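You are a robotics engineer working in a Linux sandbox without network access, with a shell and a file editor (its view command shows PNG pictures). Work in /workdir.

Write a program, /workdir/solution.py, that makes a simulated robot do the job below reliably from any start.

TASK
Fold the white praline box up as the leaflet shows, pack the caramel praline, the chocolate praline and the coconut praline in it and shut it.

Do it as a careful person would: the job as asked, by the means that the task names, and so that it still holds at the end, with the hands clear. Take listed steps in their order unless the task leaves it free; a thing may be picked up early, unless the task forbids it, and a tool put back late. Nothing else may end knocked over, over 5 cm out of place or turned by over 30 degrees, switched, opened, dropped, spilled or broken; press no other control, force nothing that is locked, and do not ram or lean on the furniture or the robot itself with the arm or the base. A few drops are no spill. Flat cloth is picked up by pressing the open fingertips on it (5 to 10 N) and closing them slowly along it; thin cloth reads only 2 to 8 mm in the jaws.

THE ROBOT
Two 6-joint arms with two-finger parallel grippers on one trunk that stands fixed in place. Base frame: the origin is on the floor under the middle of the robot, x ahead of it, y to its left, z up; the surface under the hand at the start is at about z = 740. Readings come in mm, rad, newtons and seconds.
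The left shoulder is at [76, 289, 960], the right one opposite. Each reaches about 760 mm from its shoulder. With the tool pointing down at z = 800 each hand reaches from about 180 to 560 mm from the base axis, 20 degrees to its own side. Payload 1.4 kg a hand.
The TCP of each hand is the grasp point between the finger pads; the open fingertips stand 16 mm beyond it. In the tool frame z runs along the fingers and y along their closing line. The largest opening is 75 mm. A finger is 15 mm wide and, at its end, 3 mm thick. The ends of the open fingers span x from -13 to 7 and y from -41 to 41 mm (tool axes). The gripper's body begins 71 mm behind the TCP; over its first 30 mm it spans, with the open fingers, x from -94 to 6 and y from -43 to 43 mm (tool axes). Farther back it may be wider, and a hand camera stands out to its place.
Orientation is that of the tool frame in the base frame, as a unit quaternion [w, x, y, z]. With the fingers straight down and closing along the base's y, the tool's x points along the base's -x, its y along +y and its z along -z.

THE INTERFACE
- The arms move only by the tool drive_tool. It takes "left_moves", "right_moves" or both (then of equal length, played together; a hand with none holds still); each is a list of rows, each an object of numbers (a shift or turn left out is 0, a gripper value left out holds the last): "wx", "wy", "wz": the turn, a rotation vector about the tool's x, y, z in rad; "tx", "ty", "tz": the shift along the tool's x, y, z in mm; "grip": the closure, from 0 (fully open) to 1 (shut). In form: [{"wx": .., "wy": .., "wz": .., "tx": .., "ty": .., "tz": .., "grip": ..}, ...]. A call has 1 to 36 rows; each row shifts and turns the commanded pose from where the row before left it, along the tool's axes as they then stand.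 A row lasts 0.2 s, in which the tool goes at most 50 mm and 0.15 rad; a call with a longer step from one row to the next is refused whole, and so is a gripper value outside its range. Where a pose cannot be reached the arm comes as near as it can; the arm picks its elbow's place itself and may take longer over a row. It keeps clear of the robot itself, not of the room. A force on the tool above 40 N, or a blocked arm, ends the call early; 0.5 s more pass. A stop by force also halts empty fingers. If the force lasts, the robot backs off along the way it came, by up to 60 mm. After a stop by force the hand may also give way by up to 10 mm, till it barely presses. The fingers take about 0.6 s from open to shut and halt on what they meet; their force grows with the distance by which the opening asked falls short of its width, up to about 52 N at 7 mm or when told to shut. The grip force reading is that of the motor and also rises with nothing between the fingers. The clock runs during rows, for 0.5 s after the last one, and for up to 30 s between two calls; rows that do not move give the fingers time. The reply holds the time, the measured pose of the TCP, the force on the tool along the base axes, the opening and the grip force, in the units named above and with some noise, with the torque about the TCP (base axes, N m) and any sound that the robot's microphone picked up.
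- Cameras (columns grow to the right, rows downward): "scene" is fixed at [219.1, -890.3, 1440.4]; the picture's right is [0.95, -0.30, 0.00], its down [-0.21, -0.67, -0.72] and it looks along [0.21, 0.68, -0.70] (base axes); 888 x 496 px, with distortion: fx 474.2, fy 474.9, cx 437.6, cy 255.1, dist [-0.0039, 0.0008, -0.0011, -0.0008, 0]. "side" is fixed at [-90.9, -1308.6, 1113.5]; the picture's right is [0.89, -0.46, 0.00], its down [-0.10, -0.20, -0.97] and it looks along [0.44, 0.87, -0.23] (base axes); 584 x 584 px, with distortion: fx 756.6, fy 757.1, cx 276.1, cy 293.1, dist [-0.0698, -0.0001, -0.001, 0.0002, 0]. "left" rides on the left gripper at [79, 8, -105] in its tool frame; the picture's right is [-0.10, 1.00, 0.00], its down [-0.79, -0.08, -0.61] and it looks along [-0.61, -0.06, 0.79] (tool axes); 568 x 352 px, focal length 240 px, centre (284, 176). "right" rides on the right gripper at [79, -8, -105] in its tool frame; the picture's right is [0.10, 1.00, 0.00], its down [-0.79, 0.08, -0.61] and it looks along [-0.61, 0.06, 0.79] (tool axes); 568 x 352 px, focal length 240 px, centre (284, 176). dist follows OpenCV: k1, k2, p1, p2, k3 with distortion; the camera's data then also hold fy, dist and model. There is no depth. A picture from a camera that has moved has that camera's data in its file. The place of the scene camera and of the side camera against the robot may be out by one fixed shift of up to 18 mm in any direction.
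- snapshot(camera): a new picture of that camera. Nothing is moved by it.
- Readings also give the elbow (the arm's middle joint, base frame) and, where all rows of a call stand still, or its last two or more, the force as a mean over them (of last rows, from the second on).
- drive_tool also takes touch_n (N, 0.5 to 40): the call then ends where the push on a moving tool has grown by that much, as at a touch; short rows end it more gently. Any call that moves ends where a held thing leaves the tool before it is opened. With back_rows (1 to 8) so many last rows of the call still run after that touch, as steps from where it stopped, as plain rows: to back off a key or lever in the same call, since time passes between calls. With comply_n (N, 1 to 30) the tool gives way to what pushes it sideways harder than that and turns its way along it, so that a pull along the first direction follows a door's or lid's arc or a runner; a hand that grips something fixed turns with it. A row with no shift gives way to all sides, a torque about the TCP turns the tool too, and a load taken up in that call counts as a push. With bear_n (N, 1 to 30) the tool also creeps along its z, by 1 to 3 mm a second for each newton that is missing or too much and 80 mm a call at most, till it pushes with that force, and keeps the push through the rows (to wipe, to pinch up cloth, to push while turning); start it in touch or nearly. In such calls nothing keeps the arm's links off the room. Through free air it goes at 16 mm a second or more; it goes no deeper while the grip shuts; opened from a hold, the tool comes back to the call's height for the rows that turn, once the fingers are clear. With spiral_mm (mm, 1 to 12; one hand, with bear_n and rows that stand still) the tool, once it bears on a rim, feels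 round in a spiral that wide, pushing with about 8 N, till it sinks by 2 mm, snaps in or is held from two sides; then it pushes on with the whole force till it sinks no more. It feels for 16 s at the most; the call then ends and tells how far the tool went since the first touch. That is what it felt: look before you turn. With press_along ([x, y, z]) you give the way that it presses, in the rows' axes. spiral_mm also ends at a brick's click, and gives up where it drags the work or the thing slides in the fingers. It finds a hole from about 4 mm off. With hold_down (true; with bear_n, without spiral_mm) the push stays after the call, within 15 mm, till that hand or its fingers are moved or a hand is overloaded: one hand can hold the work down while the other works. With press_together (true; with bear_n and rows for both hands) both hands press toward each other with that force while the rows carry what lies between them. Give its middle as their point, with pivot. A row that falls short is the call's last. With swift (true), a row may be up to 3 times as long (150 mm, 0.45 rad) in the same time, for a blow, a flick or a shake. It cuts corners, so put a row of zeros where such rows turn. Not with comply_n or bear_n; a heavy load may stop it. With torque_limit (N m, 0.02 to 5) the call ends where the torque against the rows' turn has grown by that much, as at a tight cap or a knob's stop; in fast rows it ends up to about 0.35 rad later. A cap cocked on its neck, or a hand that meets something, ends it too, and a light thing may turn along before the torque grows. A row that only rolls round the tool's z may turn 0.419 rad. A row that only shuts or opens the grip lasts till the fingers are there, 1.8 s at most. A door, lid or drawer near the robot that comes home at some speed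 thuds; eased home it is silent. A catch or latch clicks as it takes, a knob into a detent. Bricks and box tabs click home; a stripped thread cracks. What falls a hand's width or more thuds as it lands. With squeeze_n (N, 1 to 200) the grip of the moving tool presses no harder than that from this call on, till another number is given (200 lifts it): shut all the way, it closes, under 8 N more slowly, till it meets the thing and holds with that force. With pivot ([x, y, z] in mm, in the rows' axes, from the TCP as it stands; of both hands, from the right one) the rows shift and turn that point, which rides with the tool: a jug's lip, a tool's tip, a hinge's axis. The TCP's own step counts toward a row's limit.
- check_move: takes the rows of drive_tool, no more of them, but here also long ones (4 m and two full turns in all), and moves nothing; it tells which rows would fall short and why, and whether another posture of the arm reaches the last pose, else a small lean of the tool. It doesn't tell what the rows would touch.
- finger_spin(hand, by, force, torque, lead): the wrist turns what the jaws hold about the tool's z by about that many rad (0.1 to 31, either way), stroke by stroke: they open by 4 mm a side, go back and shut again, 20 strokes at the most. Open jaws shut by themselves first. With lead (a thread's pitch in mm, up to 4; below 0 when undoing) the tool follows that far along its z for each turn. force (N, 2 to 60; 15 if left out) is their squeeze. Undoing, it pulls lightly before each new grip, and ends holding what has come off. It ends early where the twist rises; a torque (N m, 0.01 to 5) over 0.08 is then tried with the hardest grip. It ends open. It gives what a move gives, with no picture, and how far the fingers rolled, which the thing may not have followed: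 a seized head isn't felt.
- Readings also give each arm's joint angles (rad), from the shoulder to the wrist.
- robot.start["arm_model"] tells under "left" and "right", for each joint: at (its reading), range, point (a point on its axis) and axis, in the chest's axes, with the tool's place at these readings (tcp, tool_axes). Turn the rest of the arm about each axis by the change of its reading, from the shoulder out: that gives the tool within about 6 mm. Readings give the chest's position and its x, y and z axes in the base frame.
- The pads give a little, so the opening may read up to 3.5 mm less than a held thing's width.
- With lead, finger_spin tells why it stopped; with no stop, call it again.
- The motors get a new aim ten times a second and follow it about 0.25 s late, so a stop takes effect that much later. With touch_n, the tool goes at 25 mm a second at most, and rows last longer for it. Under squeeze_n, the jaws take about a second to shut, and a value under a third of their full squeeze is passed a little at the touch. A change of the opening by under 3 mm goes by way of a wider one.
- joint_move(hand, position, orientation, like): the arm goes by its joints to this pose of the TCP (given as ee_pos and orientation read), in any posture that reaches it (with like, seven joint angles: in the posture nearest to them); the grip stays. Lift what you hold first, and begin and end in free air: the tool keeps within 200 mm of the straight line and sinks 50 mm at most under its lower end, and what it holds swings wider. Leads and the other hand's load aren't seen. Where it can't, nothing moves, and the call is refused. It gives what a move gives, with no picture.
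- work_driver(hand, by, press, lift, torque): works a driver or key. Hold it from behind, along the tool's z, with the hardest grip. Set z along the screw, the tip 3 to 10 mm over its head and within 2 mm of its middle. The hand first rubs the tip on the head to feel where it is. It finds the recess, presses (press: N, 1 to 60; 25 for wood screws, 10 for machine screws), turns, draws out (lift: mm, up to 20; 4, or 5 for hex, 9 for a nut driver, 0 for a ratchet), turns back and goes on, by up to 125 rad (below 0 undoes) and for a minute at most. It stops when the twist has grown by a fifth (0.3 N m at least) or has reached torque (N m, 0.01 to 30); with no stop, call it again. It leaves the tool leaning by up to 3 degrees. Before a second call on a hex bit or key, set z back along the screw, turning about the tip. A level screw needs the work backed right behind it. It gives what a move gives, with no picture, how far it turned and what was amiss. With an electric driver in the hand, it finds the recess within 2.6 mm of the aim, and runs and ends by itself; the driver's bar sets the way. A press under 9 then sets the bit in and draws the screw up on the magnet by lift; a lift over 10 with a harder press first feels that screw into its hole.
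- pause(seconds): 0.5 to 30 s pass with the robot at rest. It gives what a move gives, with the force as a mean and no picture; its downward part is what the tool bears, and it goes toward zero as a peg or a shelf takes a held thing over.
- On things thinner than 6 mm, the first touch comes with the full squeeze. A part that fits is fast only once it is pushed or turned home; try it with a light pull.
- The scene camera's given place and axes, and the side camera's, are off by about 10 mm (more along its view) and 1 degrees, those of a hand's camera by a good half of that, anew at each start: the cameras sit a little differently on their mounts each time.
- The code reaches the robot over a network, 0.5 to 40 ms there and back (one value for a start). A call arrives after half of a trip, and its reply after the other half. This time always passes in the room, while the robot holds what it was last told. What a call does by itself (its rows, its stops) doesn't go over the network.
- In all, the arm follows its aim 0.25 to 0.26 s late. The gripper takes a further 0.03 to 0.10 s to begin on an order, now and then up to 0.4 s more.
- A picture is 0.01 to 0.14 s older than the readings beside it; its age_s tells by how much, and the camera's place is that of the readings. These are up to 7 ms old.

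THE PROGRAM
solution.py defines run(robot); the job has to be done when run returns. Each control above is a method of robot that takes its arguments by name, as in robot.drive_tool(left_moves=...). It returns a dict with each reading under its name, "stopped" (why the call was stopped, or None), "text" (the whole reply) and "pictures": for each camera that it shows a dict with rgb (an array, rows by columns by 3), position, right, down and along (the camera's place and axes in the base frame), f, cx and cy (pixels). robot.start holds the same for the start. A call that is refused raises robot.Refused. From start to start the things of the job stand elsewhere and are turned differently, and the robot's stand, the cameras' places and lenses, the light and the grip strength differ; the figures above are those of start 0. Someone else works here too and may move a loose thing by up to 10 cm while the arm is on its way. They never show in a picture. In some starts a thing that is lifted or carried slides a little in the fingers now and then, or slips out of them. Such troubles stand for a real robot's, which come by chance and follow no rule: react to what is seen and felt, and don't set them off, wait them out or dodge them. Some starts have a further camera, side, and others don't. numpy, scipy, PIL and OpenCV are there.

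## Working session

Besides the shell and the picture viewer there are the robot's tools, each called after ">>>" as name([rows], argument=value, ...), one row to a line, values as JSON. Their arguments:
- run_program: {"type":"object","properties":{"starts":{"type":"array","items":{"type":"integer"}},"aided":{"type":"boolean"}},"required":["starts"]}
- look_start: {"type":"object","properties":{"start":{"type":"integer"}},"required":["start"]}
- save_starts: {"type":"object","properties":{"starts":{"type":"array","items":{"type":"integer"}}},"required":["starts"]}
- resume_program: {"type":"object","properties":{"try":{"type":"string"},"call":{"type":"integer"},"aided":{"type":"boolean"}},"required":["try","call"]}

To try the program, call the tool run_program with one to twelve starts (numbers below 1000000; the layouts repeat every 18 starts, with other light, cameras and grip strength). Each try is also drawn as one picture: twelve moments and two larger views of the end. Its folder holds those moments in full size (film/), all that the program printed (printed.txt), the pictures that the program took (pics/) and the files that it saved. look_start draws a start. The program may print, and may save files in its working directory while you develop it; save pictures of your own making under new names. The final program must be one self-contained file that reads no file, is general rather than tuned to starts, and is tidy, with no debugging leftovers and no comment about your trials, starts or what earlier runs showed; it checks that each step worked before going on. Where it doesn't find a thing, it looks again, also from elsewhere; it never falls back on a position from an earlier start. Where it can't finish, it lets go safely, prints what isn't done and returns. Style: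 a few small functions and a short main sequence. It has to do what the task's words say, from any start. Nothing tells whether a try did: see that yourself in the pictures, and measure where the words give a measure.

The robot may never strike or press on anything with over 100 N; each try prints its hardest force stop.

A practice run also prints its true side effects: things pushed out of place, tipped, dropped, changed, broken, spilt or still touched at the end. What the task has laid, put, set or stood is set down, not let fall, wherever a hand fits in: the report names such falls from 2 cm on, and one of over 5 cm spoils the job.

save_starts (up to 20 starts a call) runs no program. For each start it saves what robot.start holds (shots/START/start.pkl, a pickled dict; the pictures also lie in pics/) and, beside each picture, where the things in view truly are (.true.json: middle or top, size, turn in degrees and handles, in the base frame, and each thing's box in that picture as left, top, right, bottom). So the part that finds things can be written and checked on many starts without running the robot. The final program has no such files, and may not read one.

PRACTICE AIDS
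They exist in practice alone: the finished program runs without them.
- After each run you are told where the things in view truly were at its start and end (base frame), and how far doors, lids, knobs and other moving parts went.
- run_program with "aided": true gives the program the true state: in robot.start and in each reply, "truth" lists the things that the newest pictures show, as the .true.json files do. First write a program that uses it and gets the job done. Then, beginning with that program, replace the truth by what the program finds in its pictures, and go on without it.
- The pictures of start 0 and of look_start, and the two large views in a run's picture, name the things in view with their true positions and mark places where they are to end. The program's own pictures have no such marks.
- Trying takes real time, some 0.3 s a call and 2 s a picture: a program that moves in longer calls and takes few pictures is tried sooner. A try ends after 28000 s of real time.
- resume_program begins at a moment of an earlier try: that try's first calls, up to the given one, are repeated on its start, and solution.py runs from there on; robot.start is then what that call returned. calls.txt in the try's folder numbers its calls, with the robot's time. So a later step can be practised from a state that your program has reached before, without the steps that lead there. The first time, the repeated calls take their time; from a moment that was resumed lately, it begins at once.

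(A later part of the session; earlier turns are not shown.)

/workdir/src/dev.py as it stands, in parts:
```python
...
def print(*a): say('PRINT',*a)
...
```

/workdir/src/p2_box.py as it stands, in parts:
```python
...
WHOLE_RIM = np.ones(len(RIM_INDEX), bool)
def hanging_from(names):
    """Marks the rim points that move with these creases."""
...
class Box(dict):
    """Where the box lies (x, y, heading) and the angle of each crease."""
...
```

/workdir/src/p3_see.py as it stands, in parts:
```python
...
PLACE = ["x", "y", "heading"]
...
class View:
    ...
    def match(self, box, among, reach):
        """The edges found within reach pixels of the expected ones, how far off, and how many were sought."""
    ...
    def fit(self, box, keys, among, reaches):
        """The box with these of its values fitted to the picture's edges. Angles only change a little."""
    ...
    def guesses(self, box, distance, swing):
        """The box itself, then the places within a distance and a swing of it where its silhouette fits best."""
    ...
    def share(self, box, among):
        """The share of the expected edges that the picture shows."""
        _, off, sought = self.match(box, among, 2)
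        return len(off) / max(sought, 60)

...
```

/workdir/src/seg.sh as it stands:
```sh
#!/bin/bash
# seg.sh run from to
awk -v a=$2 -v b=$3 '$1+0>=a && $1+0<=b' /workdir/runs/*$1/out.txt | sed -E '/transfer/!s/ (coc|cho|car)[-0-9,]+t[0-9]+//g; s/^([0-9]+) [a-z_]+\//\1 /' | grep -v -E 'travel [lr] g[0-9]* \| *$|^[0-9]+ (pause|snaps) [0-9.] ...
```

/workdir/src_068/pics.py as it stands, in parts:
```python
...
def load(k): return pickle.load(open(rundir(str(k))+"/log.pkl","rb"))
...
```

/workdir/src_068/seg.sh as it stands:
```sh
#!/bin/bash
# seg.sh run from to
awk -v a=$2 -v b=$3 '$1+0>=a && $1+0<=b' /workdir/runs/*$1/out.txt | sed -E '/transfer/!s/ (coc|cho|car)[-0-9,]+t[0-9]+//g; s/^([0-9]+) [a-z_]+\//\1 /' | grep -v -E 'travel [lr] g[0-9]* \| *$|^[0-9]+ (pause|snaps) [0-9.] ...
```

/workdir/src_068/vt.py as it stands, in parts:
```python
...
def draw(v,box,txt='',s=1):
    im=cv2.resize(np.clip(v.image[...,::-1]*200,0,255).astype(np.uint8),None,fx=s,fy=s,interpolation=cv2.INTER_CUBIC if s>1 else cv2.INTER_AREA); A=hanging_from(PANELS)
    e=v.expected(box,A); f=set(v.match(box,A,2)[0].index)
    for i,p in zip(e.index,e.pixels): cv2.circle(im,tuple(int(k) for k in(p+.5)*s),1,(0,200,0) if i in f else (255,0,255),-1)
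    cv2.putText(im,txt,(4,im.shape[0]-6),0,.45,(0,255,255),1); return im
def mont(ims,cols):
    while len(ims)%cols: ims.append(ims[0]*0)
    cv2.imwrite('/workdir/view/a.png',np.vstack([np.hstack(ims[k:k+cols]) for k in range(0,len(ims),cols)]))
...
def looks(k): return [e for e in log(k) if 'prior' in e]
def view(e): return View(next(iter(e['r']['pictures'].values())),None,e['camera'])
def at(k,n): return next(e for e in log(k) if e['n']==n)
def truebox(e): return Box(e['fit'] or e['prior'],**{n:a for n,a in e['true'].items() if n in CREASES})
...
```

```bash
cd /workdir/src; ./seg.sh 072_start4 528 547 | cut -c1-120; ./seg.sh 072_start4 600 645 | cut -c1-120; ./seg.sh 072_start4 734 790 | cut -c1-220
```

```text
528 shut r e -2,-2,-5 F 0,-8,3 g2/19 | 
529 bend_flap r e -1,2,-3 F -1,-4,9 g3/18 | 409,-128 FG139
530 pause 4 | FG140
531 bend_flap r e 0,5,-4 F 1,8,0 g60 | 409,-129 h92 FG80
532 withdraw r e -1,0,-1 F 0,0,-3 g60 | 
534 travel r e 1,2,-1 F -1,-4,2 g75 | 
536 LOOK FG81(80) at 4,-7,-1 sh0.99 1s
538 approach r e -3,1,0 F -1,-3,2 g75 | 
539 press_ove r e 1,2,-1 F 0,0,2 g75 | 
540 press_ove r e 0,2,-2 F 0,-5,13 g75 | 
541 press_ove r e 3,-3,-2 F 1,4,20 g24 | FG157
543 press_ove r e -1,-1,3 F 0,2,1 g72 | FG93
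544 press_ove r e 0,0,1 F -1,8,-2 g72 | 
547 LOOK FG93(93) at 4,-7,-2 sh0.98 1s
601 bend_flap r e 1,1,-2 F -2,-6,-3 g59 | NW76
602 withdraw r e 1,-1,-2 F 1,0,-2 g59 | 
604 travel r e -1,0,0 F 1,2,-1 g74 | 
606 LOOK NW76(76) at 6,-7,-1 sh0.87 1s
608 approach r e -1,3,-1 F 1,3,2 g74 | 
609 press_ove r e 1,1,-1 F -1,3,4 g74 | 
610 press_ove r e 2,4,1 F 0,3,16 g74 | 
611 press_ove r e 2,13,0 F 0,-5,18 g26 | 435,-129 NW140
613 press_ove r e 0,12,3 F 0,-2,1 g72 | 436,-129 NW83
614 press_ove r e 2,4,-2 F 0,-5,-3 g72 | 
617 LOOK NW82(83) at 4,-6,-1 sh0.85 1s
619 approach r e -1,1,0 F 0,0,3 g72 | 
620 press_ove r e 2,3,-3 F -1,3,4 g72 | 
621 press_ove r e 2,2,-1 F 1,6,18 g72 | 
622 press_ove r e 2,13,0 F 1,-4,18 g25 | 435,-129 FB86 NW140
624 press_ove r e 1,12,3 F 1,-3,0 g72 | NW84
625 press_ove r e 1,4,0 F 1,-3,-2 g72 | 
626 travel r g72 | FF92
628 LOOK NW83(84) at 6,-7,-1 sh0.87 1s
630 approach r e -2,1,0 F 1,-1,2 g72 | 
631 press_ove r e 3,1,-1 F 0,2,3 g72 | 
632 press_ove r e 3,4,0 F -1,3,16 g72 | 
633 press_ove r e 2,15,0 F 2,-4,19 g24 | NW140
635 press_ove r e 2,14,3 F 1,0,2 g71 | h89 NF92 NW84
636 press_ove r e 0,0,-3 F 0,-4,-3 g72 | 
639 LOOK NW83(84) at 6,-7,-2 sh0.89 1s
641 approach r e 1,0,-1 F 0,-1,3 g72 | 
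642 press_ove r e 1,2,-1 F -1,0,2 g72 | 
643 press_ove r e 1,4,-1 F 1,4,17 g72 | 
644 press_ove r e 0,15,0 F -2,-3,19 g24 | FS79 NW142
734 travel r e 2,2,0 F 2,-2,0 g75 | 
736 LOOK FS80(80) at 2,-3,-1 sh0.69 1s
739 travel l e -5,3,0 F 3,5,-3 g75 | 
741 LOOK FW63(64) at 3,-6,-1 sh0.70 2s
744 PRAL coc 588,208,757 car 750,213,757 cho 669,210,757
746 transfer l e -2,-2,1 F 0,-4,3 g60 | car742,229,758t0
747 shut l e -4,-3,1 F -1,-6,2 g50/10 | coc582,221,758t0 car743,225,758t0
748 transfer l e -3,5,-14 F -2,-14,-2 g50/9 | car707,229,803t3
749 transfer l e -4,-2,6 F 10,6,1 g50/9 | 339,-236 h96 NS67 NF112 FF95 FW91 WT29 IW40 car375,-145,828t24
750 transfer l e -11,-2,49 F -3,-2,16 g51/10 | 342,-241 h95 NS78 FS79 NF130 FF122 FW95 WT38 IW46 car383,-165,807t1
751 transfer l e -12,-1,48 F -2,-1,18 g51/11 | 
752 transfer l e -3,0,-2 F -7,-5,-1 g66 | 333,-241 h98 NS77 NF93 FF93 FW80 WT32 IW44 car368,-140,814t24
753 withdraw l e 1,0,-6 F -1,0,-1 g66 | FW66 WT25 IW35 car352,-45,748t180
755 travel l e -2,-1,5 F 2,2,0 g75 | 
757 PRAL
760 PRAL coc 588,207,757 cho 668,209,757
763 PRAL cho 669,215,757 coc 588,211,757
766 PRAL coc 587,211,757 cho 667,215,757
769 PRAL coc 590,210,757
772 PRAL
775 PRAL cho 665,214,757 coc 586,210,757
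```

```bash
cd /workdir/src; export OMP_NUM_THREADS=1; ./o.py 4 | sed -n 2p | cut -c1-1500; H=0.8 python3 vt.py 4 0.5 072_start3:34:n $(grep LOOK ../runs/072_start3/out.txt | awk '$1>60 && $1<320 {print $1}' | sed -n '1~3p' | head -11 | sed 's/.*/072_start3:&:n/')
```

```text
072_start0 [31 stage 0 t=25] 34:NS0 45:NS20 56:NS32 >395,-225 59:NS33 71:NS41 [94 calibrated t=130] 97:FS0 108:FS0 119:FS0 130:FS0(4) 141:FS28 144:FS27 B48 157:FS80 [157 far side t=273] >400,-225 160:NS40 B48 173:NS80 [173 stage 1 t=299] >400,-225 180:FF-2 193:FF78 196:FB-1 210:FB89 218:('near front ear',) NONE 221:('near front ear',) NONE 224:('near front ear',) NONE 227:NF-1 240:NF88 243:NB-0 256:NB89 [259 stage 2 t=446] 262:IW1 273:IW2 284:IW2 295:IW13 306:IW26 sh0.78 >400,-220 309:FS79 321:FS80 [321 inner wall lifted t=577] 328:FW0 IW26(26?) 338:FW43(47) IW135(27) 341:FW40(47) IW135(27) <PRINT RESCUE False 0,-2,0> <the left hand cannot reach [ 355. -153.  796.]> 366:FW51(56) IW0(34) sh0.73 369:FW52(56) IW1(34) sh0.75 <PRINT RESCUE False 1,-1,0> <the left hand cannot reach [ 355. -145.  792.]> 395:FW57(64) IW5(34) sh0.77 398:FW58(64) IW4(34) sh0.77 <PRINT RESCUE False 2,-3,0> <the left hand cannot reach [ 355. -145.  792.]> 424:FW58(64) IW6(34) sh0.61 427:FW60(64) IW3(34) sh0.76 <PRINT RESCUE False 1,-1,0> <the left hand cannot reach [ 355. -143.  792.]> 453:FW57(64) IW7(35) sh0.74 456:FW59(64) IW4(35) sh0.74 <PRINT RESCUE False 2,-3,0> <the left hand cannot reach [ 356. -141.  793.]> 482:FW57(64) IW8(35) sh0.70 485:FW60(64) IW3(35) sh0.76 <PRINT RESCUE False 2,-1,0> <the left hand cannot reach [ 356. -143.  792.]> <EXC the inner wall's tabs do not click home ['main:1361', 'fold_front:1085']> >400,-140 520:FS60 sh0.62 532:FS80 sh0.45 535:('far side',) NONE 538:FS78 sh0.46 
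```

View /workdir/view/a.png

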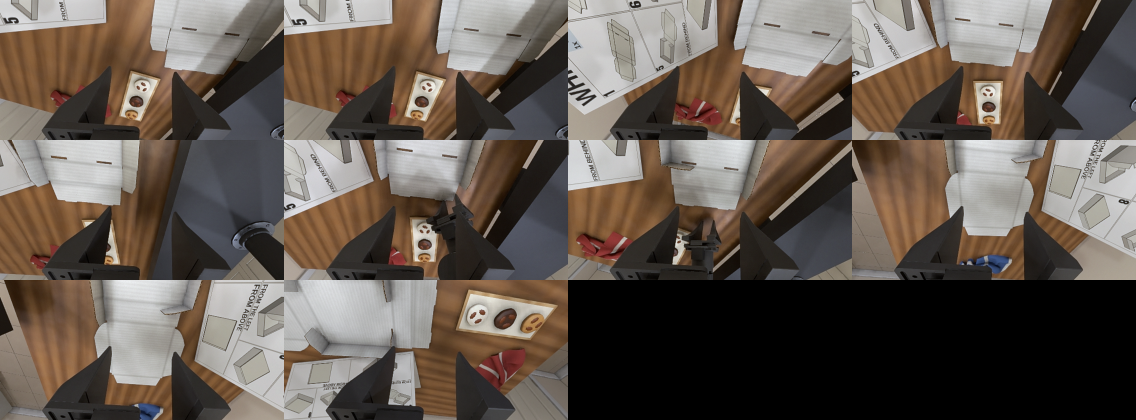

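```bash
cd /workdir/src; ls -d ../runs/07*; ./o.py 5 | grep 072_start3 | cut -c1-700; ./seg.sh 072_start3 108 205 | grep -v -E 'LOOK|travel|withdraw|pause'| cut -c1-100; python3 - <<'E'
import json,glob
for s in (2,3,16):
    T={t['name']:t for f in glob.glob(f'/workdir/shots/{s}/pics/*.true.json') for t in (lambda j: j if isinstance(j,list) else j.get('things',j.get('truth')))(json.load(open(f)))}
    print(s,[(n,t.get('centre'),t.get('size'),t.get('yaw')) for n,t in T.items() if 'leaf' in n or n=='white praline box'])
E
```

```text
../runs/070_start0
../runs/070_start3
../runs/070_start4
../runs/070_start6
../runs/071_start3
../runs/072_start0
../runs/072_start3
../runs/072_start4
../runs/072_start6
072_start3 [31 stage 0 t=24] 34:FS0 <the right arm: row 7: the force on the tool passed its limit at 40 N > 45:FS0 56:FS23 67:FS38 >370,-200 70:FS38 82:FS46 [105 calibrated t=150] 108:FS47 B48 121:FS81 [121 far side t=174] >395,-200 124:FS81 136:FS81 139:NS0 150:NS22 161:NS37 <the right arm: out of reach> 169:NS37 B48 182:NS80 [182 stage 1 t=274] >395,-200 189:FF-1 202:FF64 205:FF64 218:FF89 221:FB-1 234:FB75 237:FB75 245:NF-0 258:NF88 261:NB-1 274:NB88 [277 stage 2 t=442] 280:IW3 291:IW6 302:IW17 >400,-160 305:FS80 <PRINT RESCUE True -6,3,0> [315 inner wall lifted t=517] 322:FW2 IW15 332:FW31(49) IW135(18) 335:FW49 IW20 366:FW44(64) IW56(3) sh0.64 <PRINT RESCUE False 5,-16,-1> <the left han
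110 approach r e 1,-1,3 F -2,6,1 g35 | 
111 take_flap r e 0,3,-2 F -1,6,3 g35 | 
112 take_flap r e 1,3,-8 F 3,-11,3 g2 | 350,-204 h92 FS76
113 shut r e 1,3,-8 F 0,-6,2 g2/58 | FS77
114 bend_flap r e -1,0,1 F 1,-1,13 g2/59 | FS138 FF-2 FB-2
116 bend_flap r e 2,-1,-4 F 1,-2,0 g60 | 350,-203 FS80 FF-1 FB-1
126 approach r e -1,0,-1 F -2,3,1 g16 | 
127 take_flap r e 2,1,-1 F -1,-2,2 g16 | 
128 take_flap r e 2,2,-2 F 0,-4,8 g2 | 
129 shut r e 2,2,-2 F 1,-3,8 g2/58 | 
130 shift_box r e -2,3,0 F -3,9,0 g2/58 | 381,-198 h90 FS89
131 shift_box r e -2,1,0 F -1,6,1 g44 | FS80
141 approach r e 1,4,-2 F -1,-1,4 g64 | 
142 prise r e -2,0,3 F -2,2,25 g50 | 380,-200 FS79
143 shut r e -2,1,3 F -2,1,24 g50/13 | 
144 prise r e -1,-1,1 F -1,0,17 g47/11 | 380,-198 NS46
146 prise r e 0,-2,-1 F 0,-4,-1 g63 | 379,-198 NS21
152 approach r e 2,5,-1 F -1,4,3 g59 | 
153 prise r e -4,-1,3 F -4,2,21 g45 | 378,-198
154 shut r e -4,-1,3 F -3,2,22 g45/16 | 
155 prise r e -2,-4,1 F -2,-2,17 g42/11 | NS68
157 prise r e -2,-1,-1 F 1,-6,-1 g58 | 376,-198 NS37
163 approach r e -1,2,14 F 0,1,3 g38 |  right hand out of reach, approached as far as the arm can: r
164 let_go r e 0,0,0 F 1,0,2 g52 | 
171 approach r e 0,3,0 F 1,0,3 g38 | 
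172 take_flap r e 0,5,1 F -1,1,5 g38 | 
173 take_flap r e 0,3,1 F 2,2,-5 g3 | 372,-198 t1 NS72 BW-1
174 shut r e -1,3,1 F 2,0,-2 g3/16 | 
175 bend_flap r e -1,4,-3 F 0,10,10 g3/15 | t0 NS138 NF-3 NB-3 BW0
177 bend_flap r e -2,2,2 F 0,-1,-2 g59 | 372,-200 NS80 NF-1 NB-1
185 approach l e 2,1,-4 F 0,0,2 g36 | 
186 hold_down l e -3,-1,6 F 6,6,21 g36 | 374,-206
191 approach r e 3,1,0 F -1,2,2 g36 | 
192 twist_ear r e 0,0,-2 F 2,-7,0 g3 | 375,-206 NS79 FS89 FF1
193 shut r e -1,0,-2 F 2,-6,-1 g2/58 | 
194 twist_ear r e 0,2,-2 F -1,3,1 g2/58 | 424,-246 h116 FS88 FF123
196 twist_ear r e -4,1,-2 F 3,-5,0 g2/58 | 422,-243 FF63
197 twist_ear r e -3,2,-3 F 3,-6,-1 g30 | FS80
2 [('white praline box', [312.0, -199.0, 741.0], [193.0, 203.0, 3.0], 152.0)]
3 [('white praline box', [288.0, -202.0, 741.0], [193.0, 203.0, 3.0], -164.0), ('praline box leaflet', [649.0, -212.0, 873.0], [420.0, 193.0, 265.0], -77.0)]
16 [('white praline box', [393.0, -98.0, 741.0], [193.0, 203.0, 3.0], 150.0)]
```

```bash
cd /workdir/src; ./seg.sh 072_start3 178 240 | grep -v -E 'pause|shut'| cut -c1-100;  H=0.8 python3 vt.py 2 1 072_start3:182:f 072_start3:189:f 072_start0:218:t 072_start4:163:t
```

```text
178 withdraw r e -1,-4,3 F 0,-1,-3 g59 | 
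180 travel r e 2,2,-2 F -1,0,0 g75 | 
182 LOOK NS80(80) at 16,-1,0 sh0.95 1s
185 approach l e 2,1,-4 F 0,0,2 g36 | 
186 hold_down l e -3,-1,6 F 6,6,21 g36 | 374,-206
189 LOOK FF-1(-1) at 16,-4,-1 sh0.91 1s
191 approach r e 3,1,0 F -1,2,2 g36 | 
192 twist_ear r e 0,0,-2 F 2,-7,0 g3 | 375,-206 NS79 FS89 FF1
194 twist_ear r e 0,2,-2 F -1,3,1 g2/58 | 424,-246 h116 FS88 FF123
196 twist_ear r e -4,1,-2 F 3,-5,0 g2/58 | 422,-243 FF63
197 twist_ear r e -3,2,-3 F 3,-6,-1 g30 | FS80
198 withdraw r e -2,-3,-1 F 2,-2,-2 g30 | 
200 travel r e -1,5,-2 F -1,0,-2 g74 | 
202 LOOK FF64(63) at 14,-2,0 sh0.97 1s
205 LOOK FF64(63) at 15,-1,0 sh0.95 1s
207 approach r e -1,0,0 F 0,0,2 g36 | 
208 twist_ear r e 2,0,0 F 3,-7,-1 g4 | 421,-244 FS82 FF62
210 twist_ear r e 6,2,1 F 4,-10,0 g2/58 | 420,-237 h116 t4 FS86 FF150 FW2 WT1 BW-3
212 twist_ear r e 4,1,1 F 3,-2,0 g2/58 | 418,-237 h115 t0 FS83 FF91 FW1 BW0
213 twist_ear r e 3,1,0 F 0,1,0 g30 | FS80 FF88
214 withdraw r e 4,-1,-1 F 1,-2,-3 g30 | 
216 travel r e -1,1,-1 F 2,-4,1 g75 | 
218 LOOK FF89(88) at 15,-2,0 sh0.93 1s
221 LOOK FB-1(-1) at 18,1,0 sh0.89 1s
223 approach r e -2,1,-3 F 1,13,0 g37 | 
224 twist_ear r e 0,-3,2 F 2,-9,0 g3 | 424,-233 h114 FS89 FB1
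226 twist_ear r e 0,0,2 F 0,-8,0 g2/58 | 433,-203 h101 FB135
228 twist_ear r e 2,1,1 F -1,-6,1 g2/58 | FB75
229 twist_ear r e 2,2,-1 F 1,-5,0 g30 | FS80
230 withdraw r e 2,2,-3 F -2,6,-3 g30 | 
232 travel r e -1,2,-6 F 1,-2,-2 g74 | 
234 LOOK FB75(75) at 17,-1,-1 sh0.94 1s
237 LOOK FB75(75) at 16,-2,-1 sh0.99 1s
238 release l e -4,-2,6 F 5,4,9 g36 | 
239 withdraw l e -1,0,-1 F -2,-3,-4 g36 | 
```

View /workdir/view/a.png

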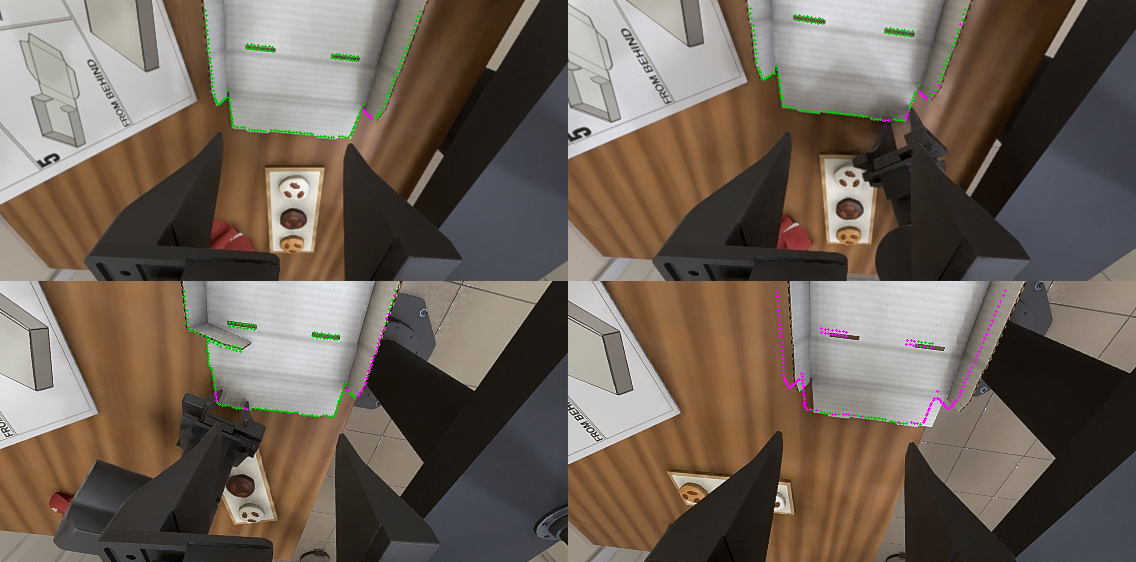

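```bash
cd /workdir/src; export OMP_NUM_THREADS=1; cat ev.py; cat > t1.py <<'E'
from vt import *
ims=[]
for k,n,(x0,y0) in (('072_start0',218,(300,0)),('072_start4',163,(340,0)),('072_start4',219,(300,0))):
    e=at(k,n); v=view(e); b=Box(e['prior']); names=e['names']; steady=~hanging_from(names)
    T=truebox(e); good=[f for f in looks(k) if f['n']>n and f['fit']][0]['fit']; T.update({q:good[q] for q in PLACE})
    T=v.fit(T,PLACE+['lift','near side','far side'],WHOLE_RIM,(6,3,2))
    print(k,n,'true share',v.share(T,WHOLE_RIM),v.share(T,steady),len(v.match(T,~steady,2)[1]),[round(T[q]-b[q],1) for q in PLACE],T['near side'])
    for g in list(v.guesses(b,150,30))[:3]:
        p=v.fit(g,PLACE,steady,(18,12,8,4,3)); print('  ',[round(p[q]-T[q]) for q in PLACE],round(v.share(p,steady),2))
    ims.append(draw(v,T,'',2.5)[:400,int(x0*2.5):int(x0*2.5)+330])
mont(ims,3)
E
sed -i 's/T=truebox(e);/T=truebox(e); T["lift"]=0;/' t1.py; python3 t1.py
```

```text
# re-evaluates logged looks: ev.py runs...
from vt import *
import glob,os
SH={'near side':'NS','far side':'FS','near front ear':'NF','far front ear':'FF','near back ear':'NB','far back ear':'FB','front wall':'FW','wall top':'WT','inner wall':'IW','back wall':'BW','lid':'LID','near wing':'NW','far wing':'FG','tuck flap':'TF'}
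for pat in sys.argv[1:]:
  pat,_,lo=pat.partition(':')
  for d in sorted(glob.glob('/workdir/runs/'+pat+'*')):
    k=os.path.basename(d); out=[]; P=[]; E=[]; _L=0
    for e in looks(k):
        if e['n']<int(lo or 0): continue
        v=view(e); b=v.track(Box({'lift':0},**e['prior']),e['names']); t=e['true']
        if not b: out.append(f"{e['n']}:{SH[e['names'][-1]]}None({t.get(e['names'][-1],0):.0f})"); continue
        P.append([b[q]-t[q] for q in PLACE[:3]])
        for n in e['names']:
            E.append(b[n]-t.get(n,0))
            if abs(E[-1])>float(os.environ.get('T',4)): out.append(f"{e['n']}:{SH[n]}{b[n]:.0f}({t.get(n,0):.0f})")
    print(k,'place',np.median(P,0),'sd',np.std(P,0),'max',abs(P-np.median(P,0)).max(0),'ang rms %.1f'%np.sqrt(np.mean(np.square(E))),*out)
072_start0 218 true share 0.9724137931034482 0.9927007299270073 5 [np.float64(-0.6), np.float64(-0.8), np.float64(-0.5)] 79.56385149414163
   [0, 0, 0] 0.98
   [0, 0, 0] 0.98
   [0, 0, 0] 0.98
072_start4 163 true share 0.9246575342465754 1.0 6 [np.float64(-12.3), np.float64(2.0), np.float64(0.4)] 78.06976941224657
   [1, 1, 0] 0.99
   [1, 1, 0] 0.99
   [1, 1, 0] 0.99
072_start4 219 true share 0.8543046357615894 0.9384615384615385 7 [np.float64(-0.9), np.float64(3.3), np.float64(-0.5)] 77.83283214480184
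   [1, 1, 0] 0.89
   [1, 1, 0] 0.89
   [1, 1, 0] 0.89
```

View /workdir/view/a.png

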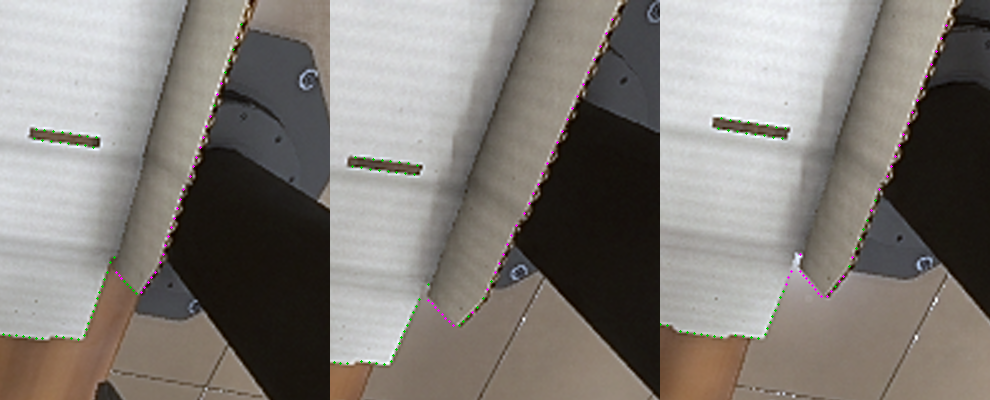

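```bash
cd /workdir/src; python3 - <<'E'
import json,numpy as np,cv2
ims=[]
for cam in('side','scene'):
    j=json.load(open(f'../start0/pics/000_{cam}.json')); im=cv2.imread(f'../start0/pics/000_{cam}.png')
    R=np.array([j['right'],j['down'],j['along']]); 
    def px(p): l=R@(np.array(p)-j['position']); return np.array([j['cx'],j['cy']])+j['f']*l[:2]/l[2]
    c=px([295,-154,1070]).astype(int); s=3; crop=cv2.resize(im[c[1]-60:c[1]+60,c[0]-80:c[0]+80],None,fx=s,fy=s,interpolation=cv2.INTER_CUBIC); crop=np.uint8(255*(crop/255)**.6)
    for x in range(-90,91,30):
        for z in(0,30,60,90): cv2.circle(crop,tuple(((px([295+x,-154-37,1009+z])-c+[80,60])*s).astype(int)),2,(0,0,255),-1)
    ims.append(crop)
cv2.imwrite('../view/a.png',np.hstack(ims))
E
```

```text
(no output)
```

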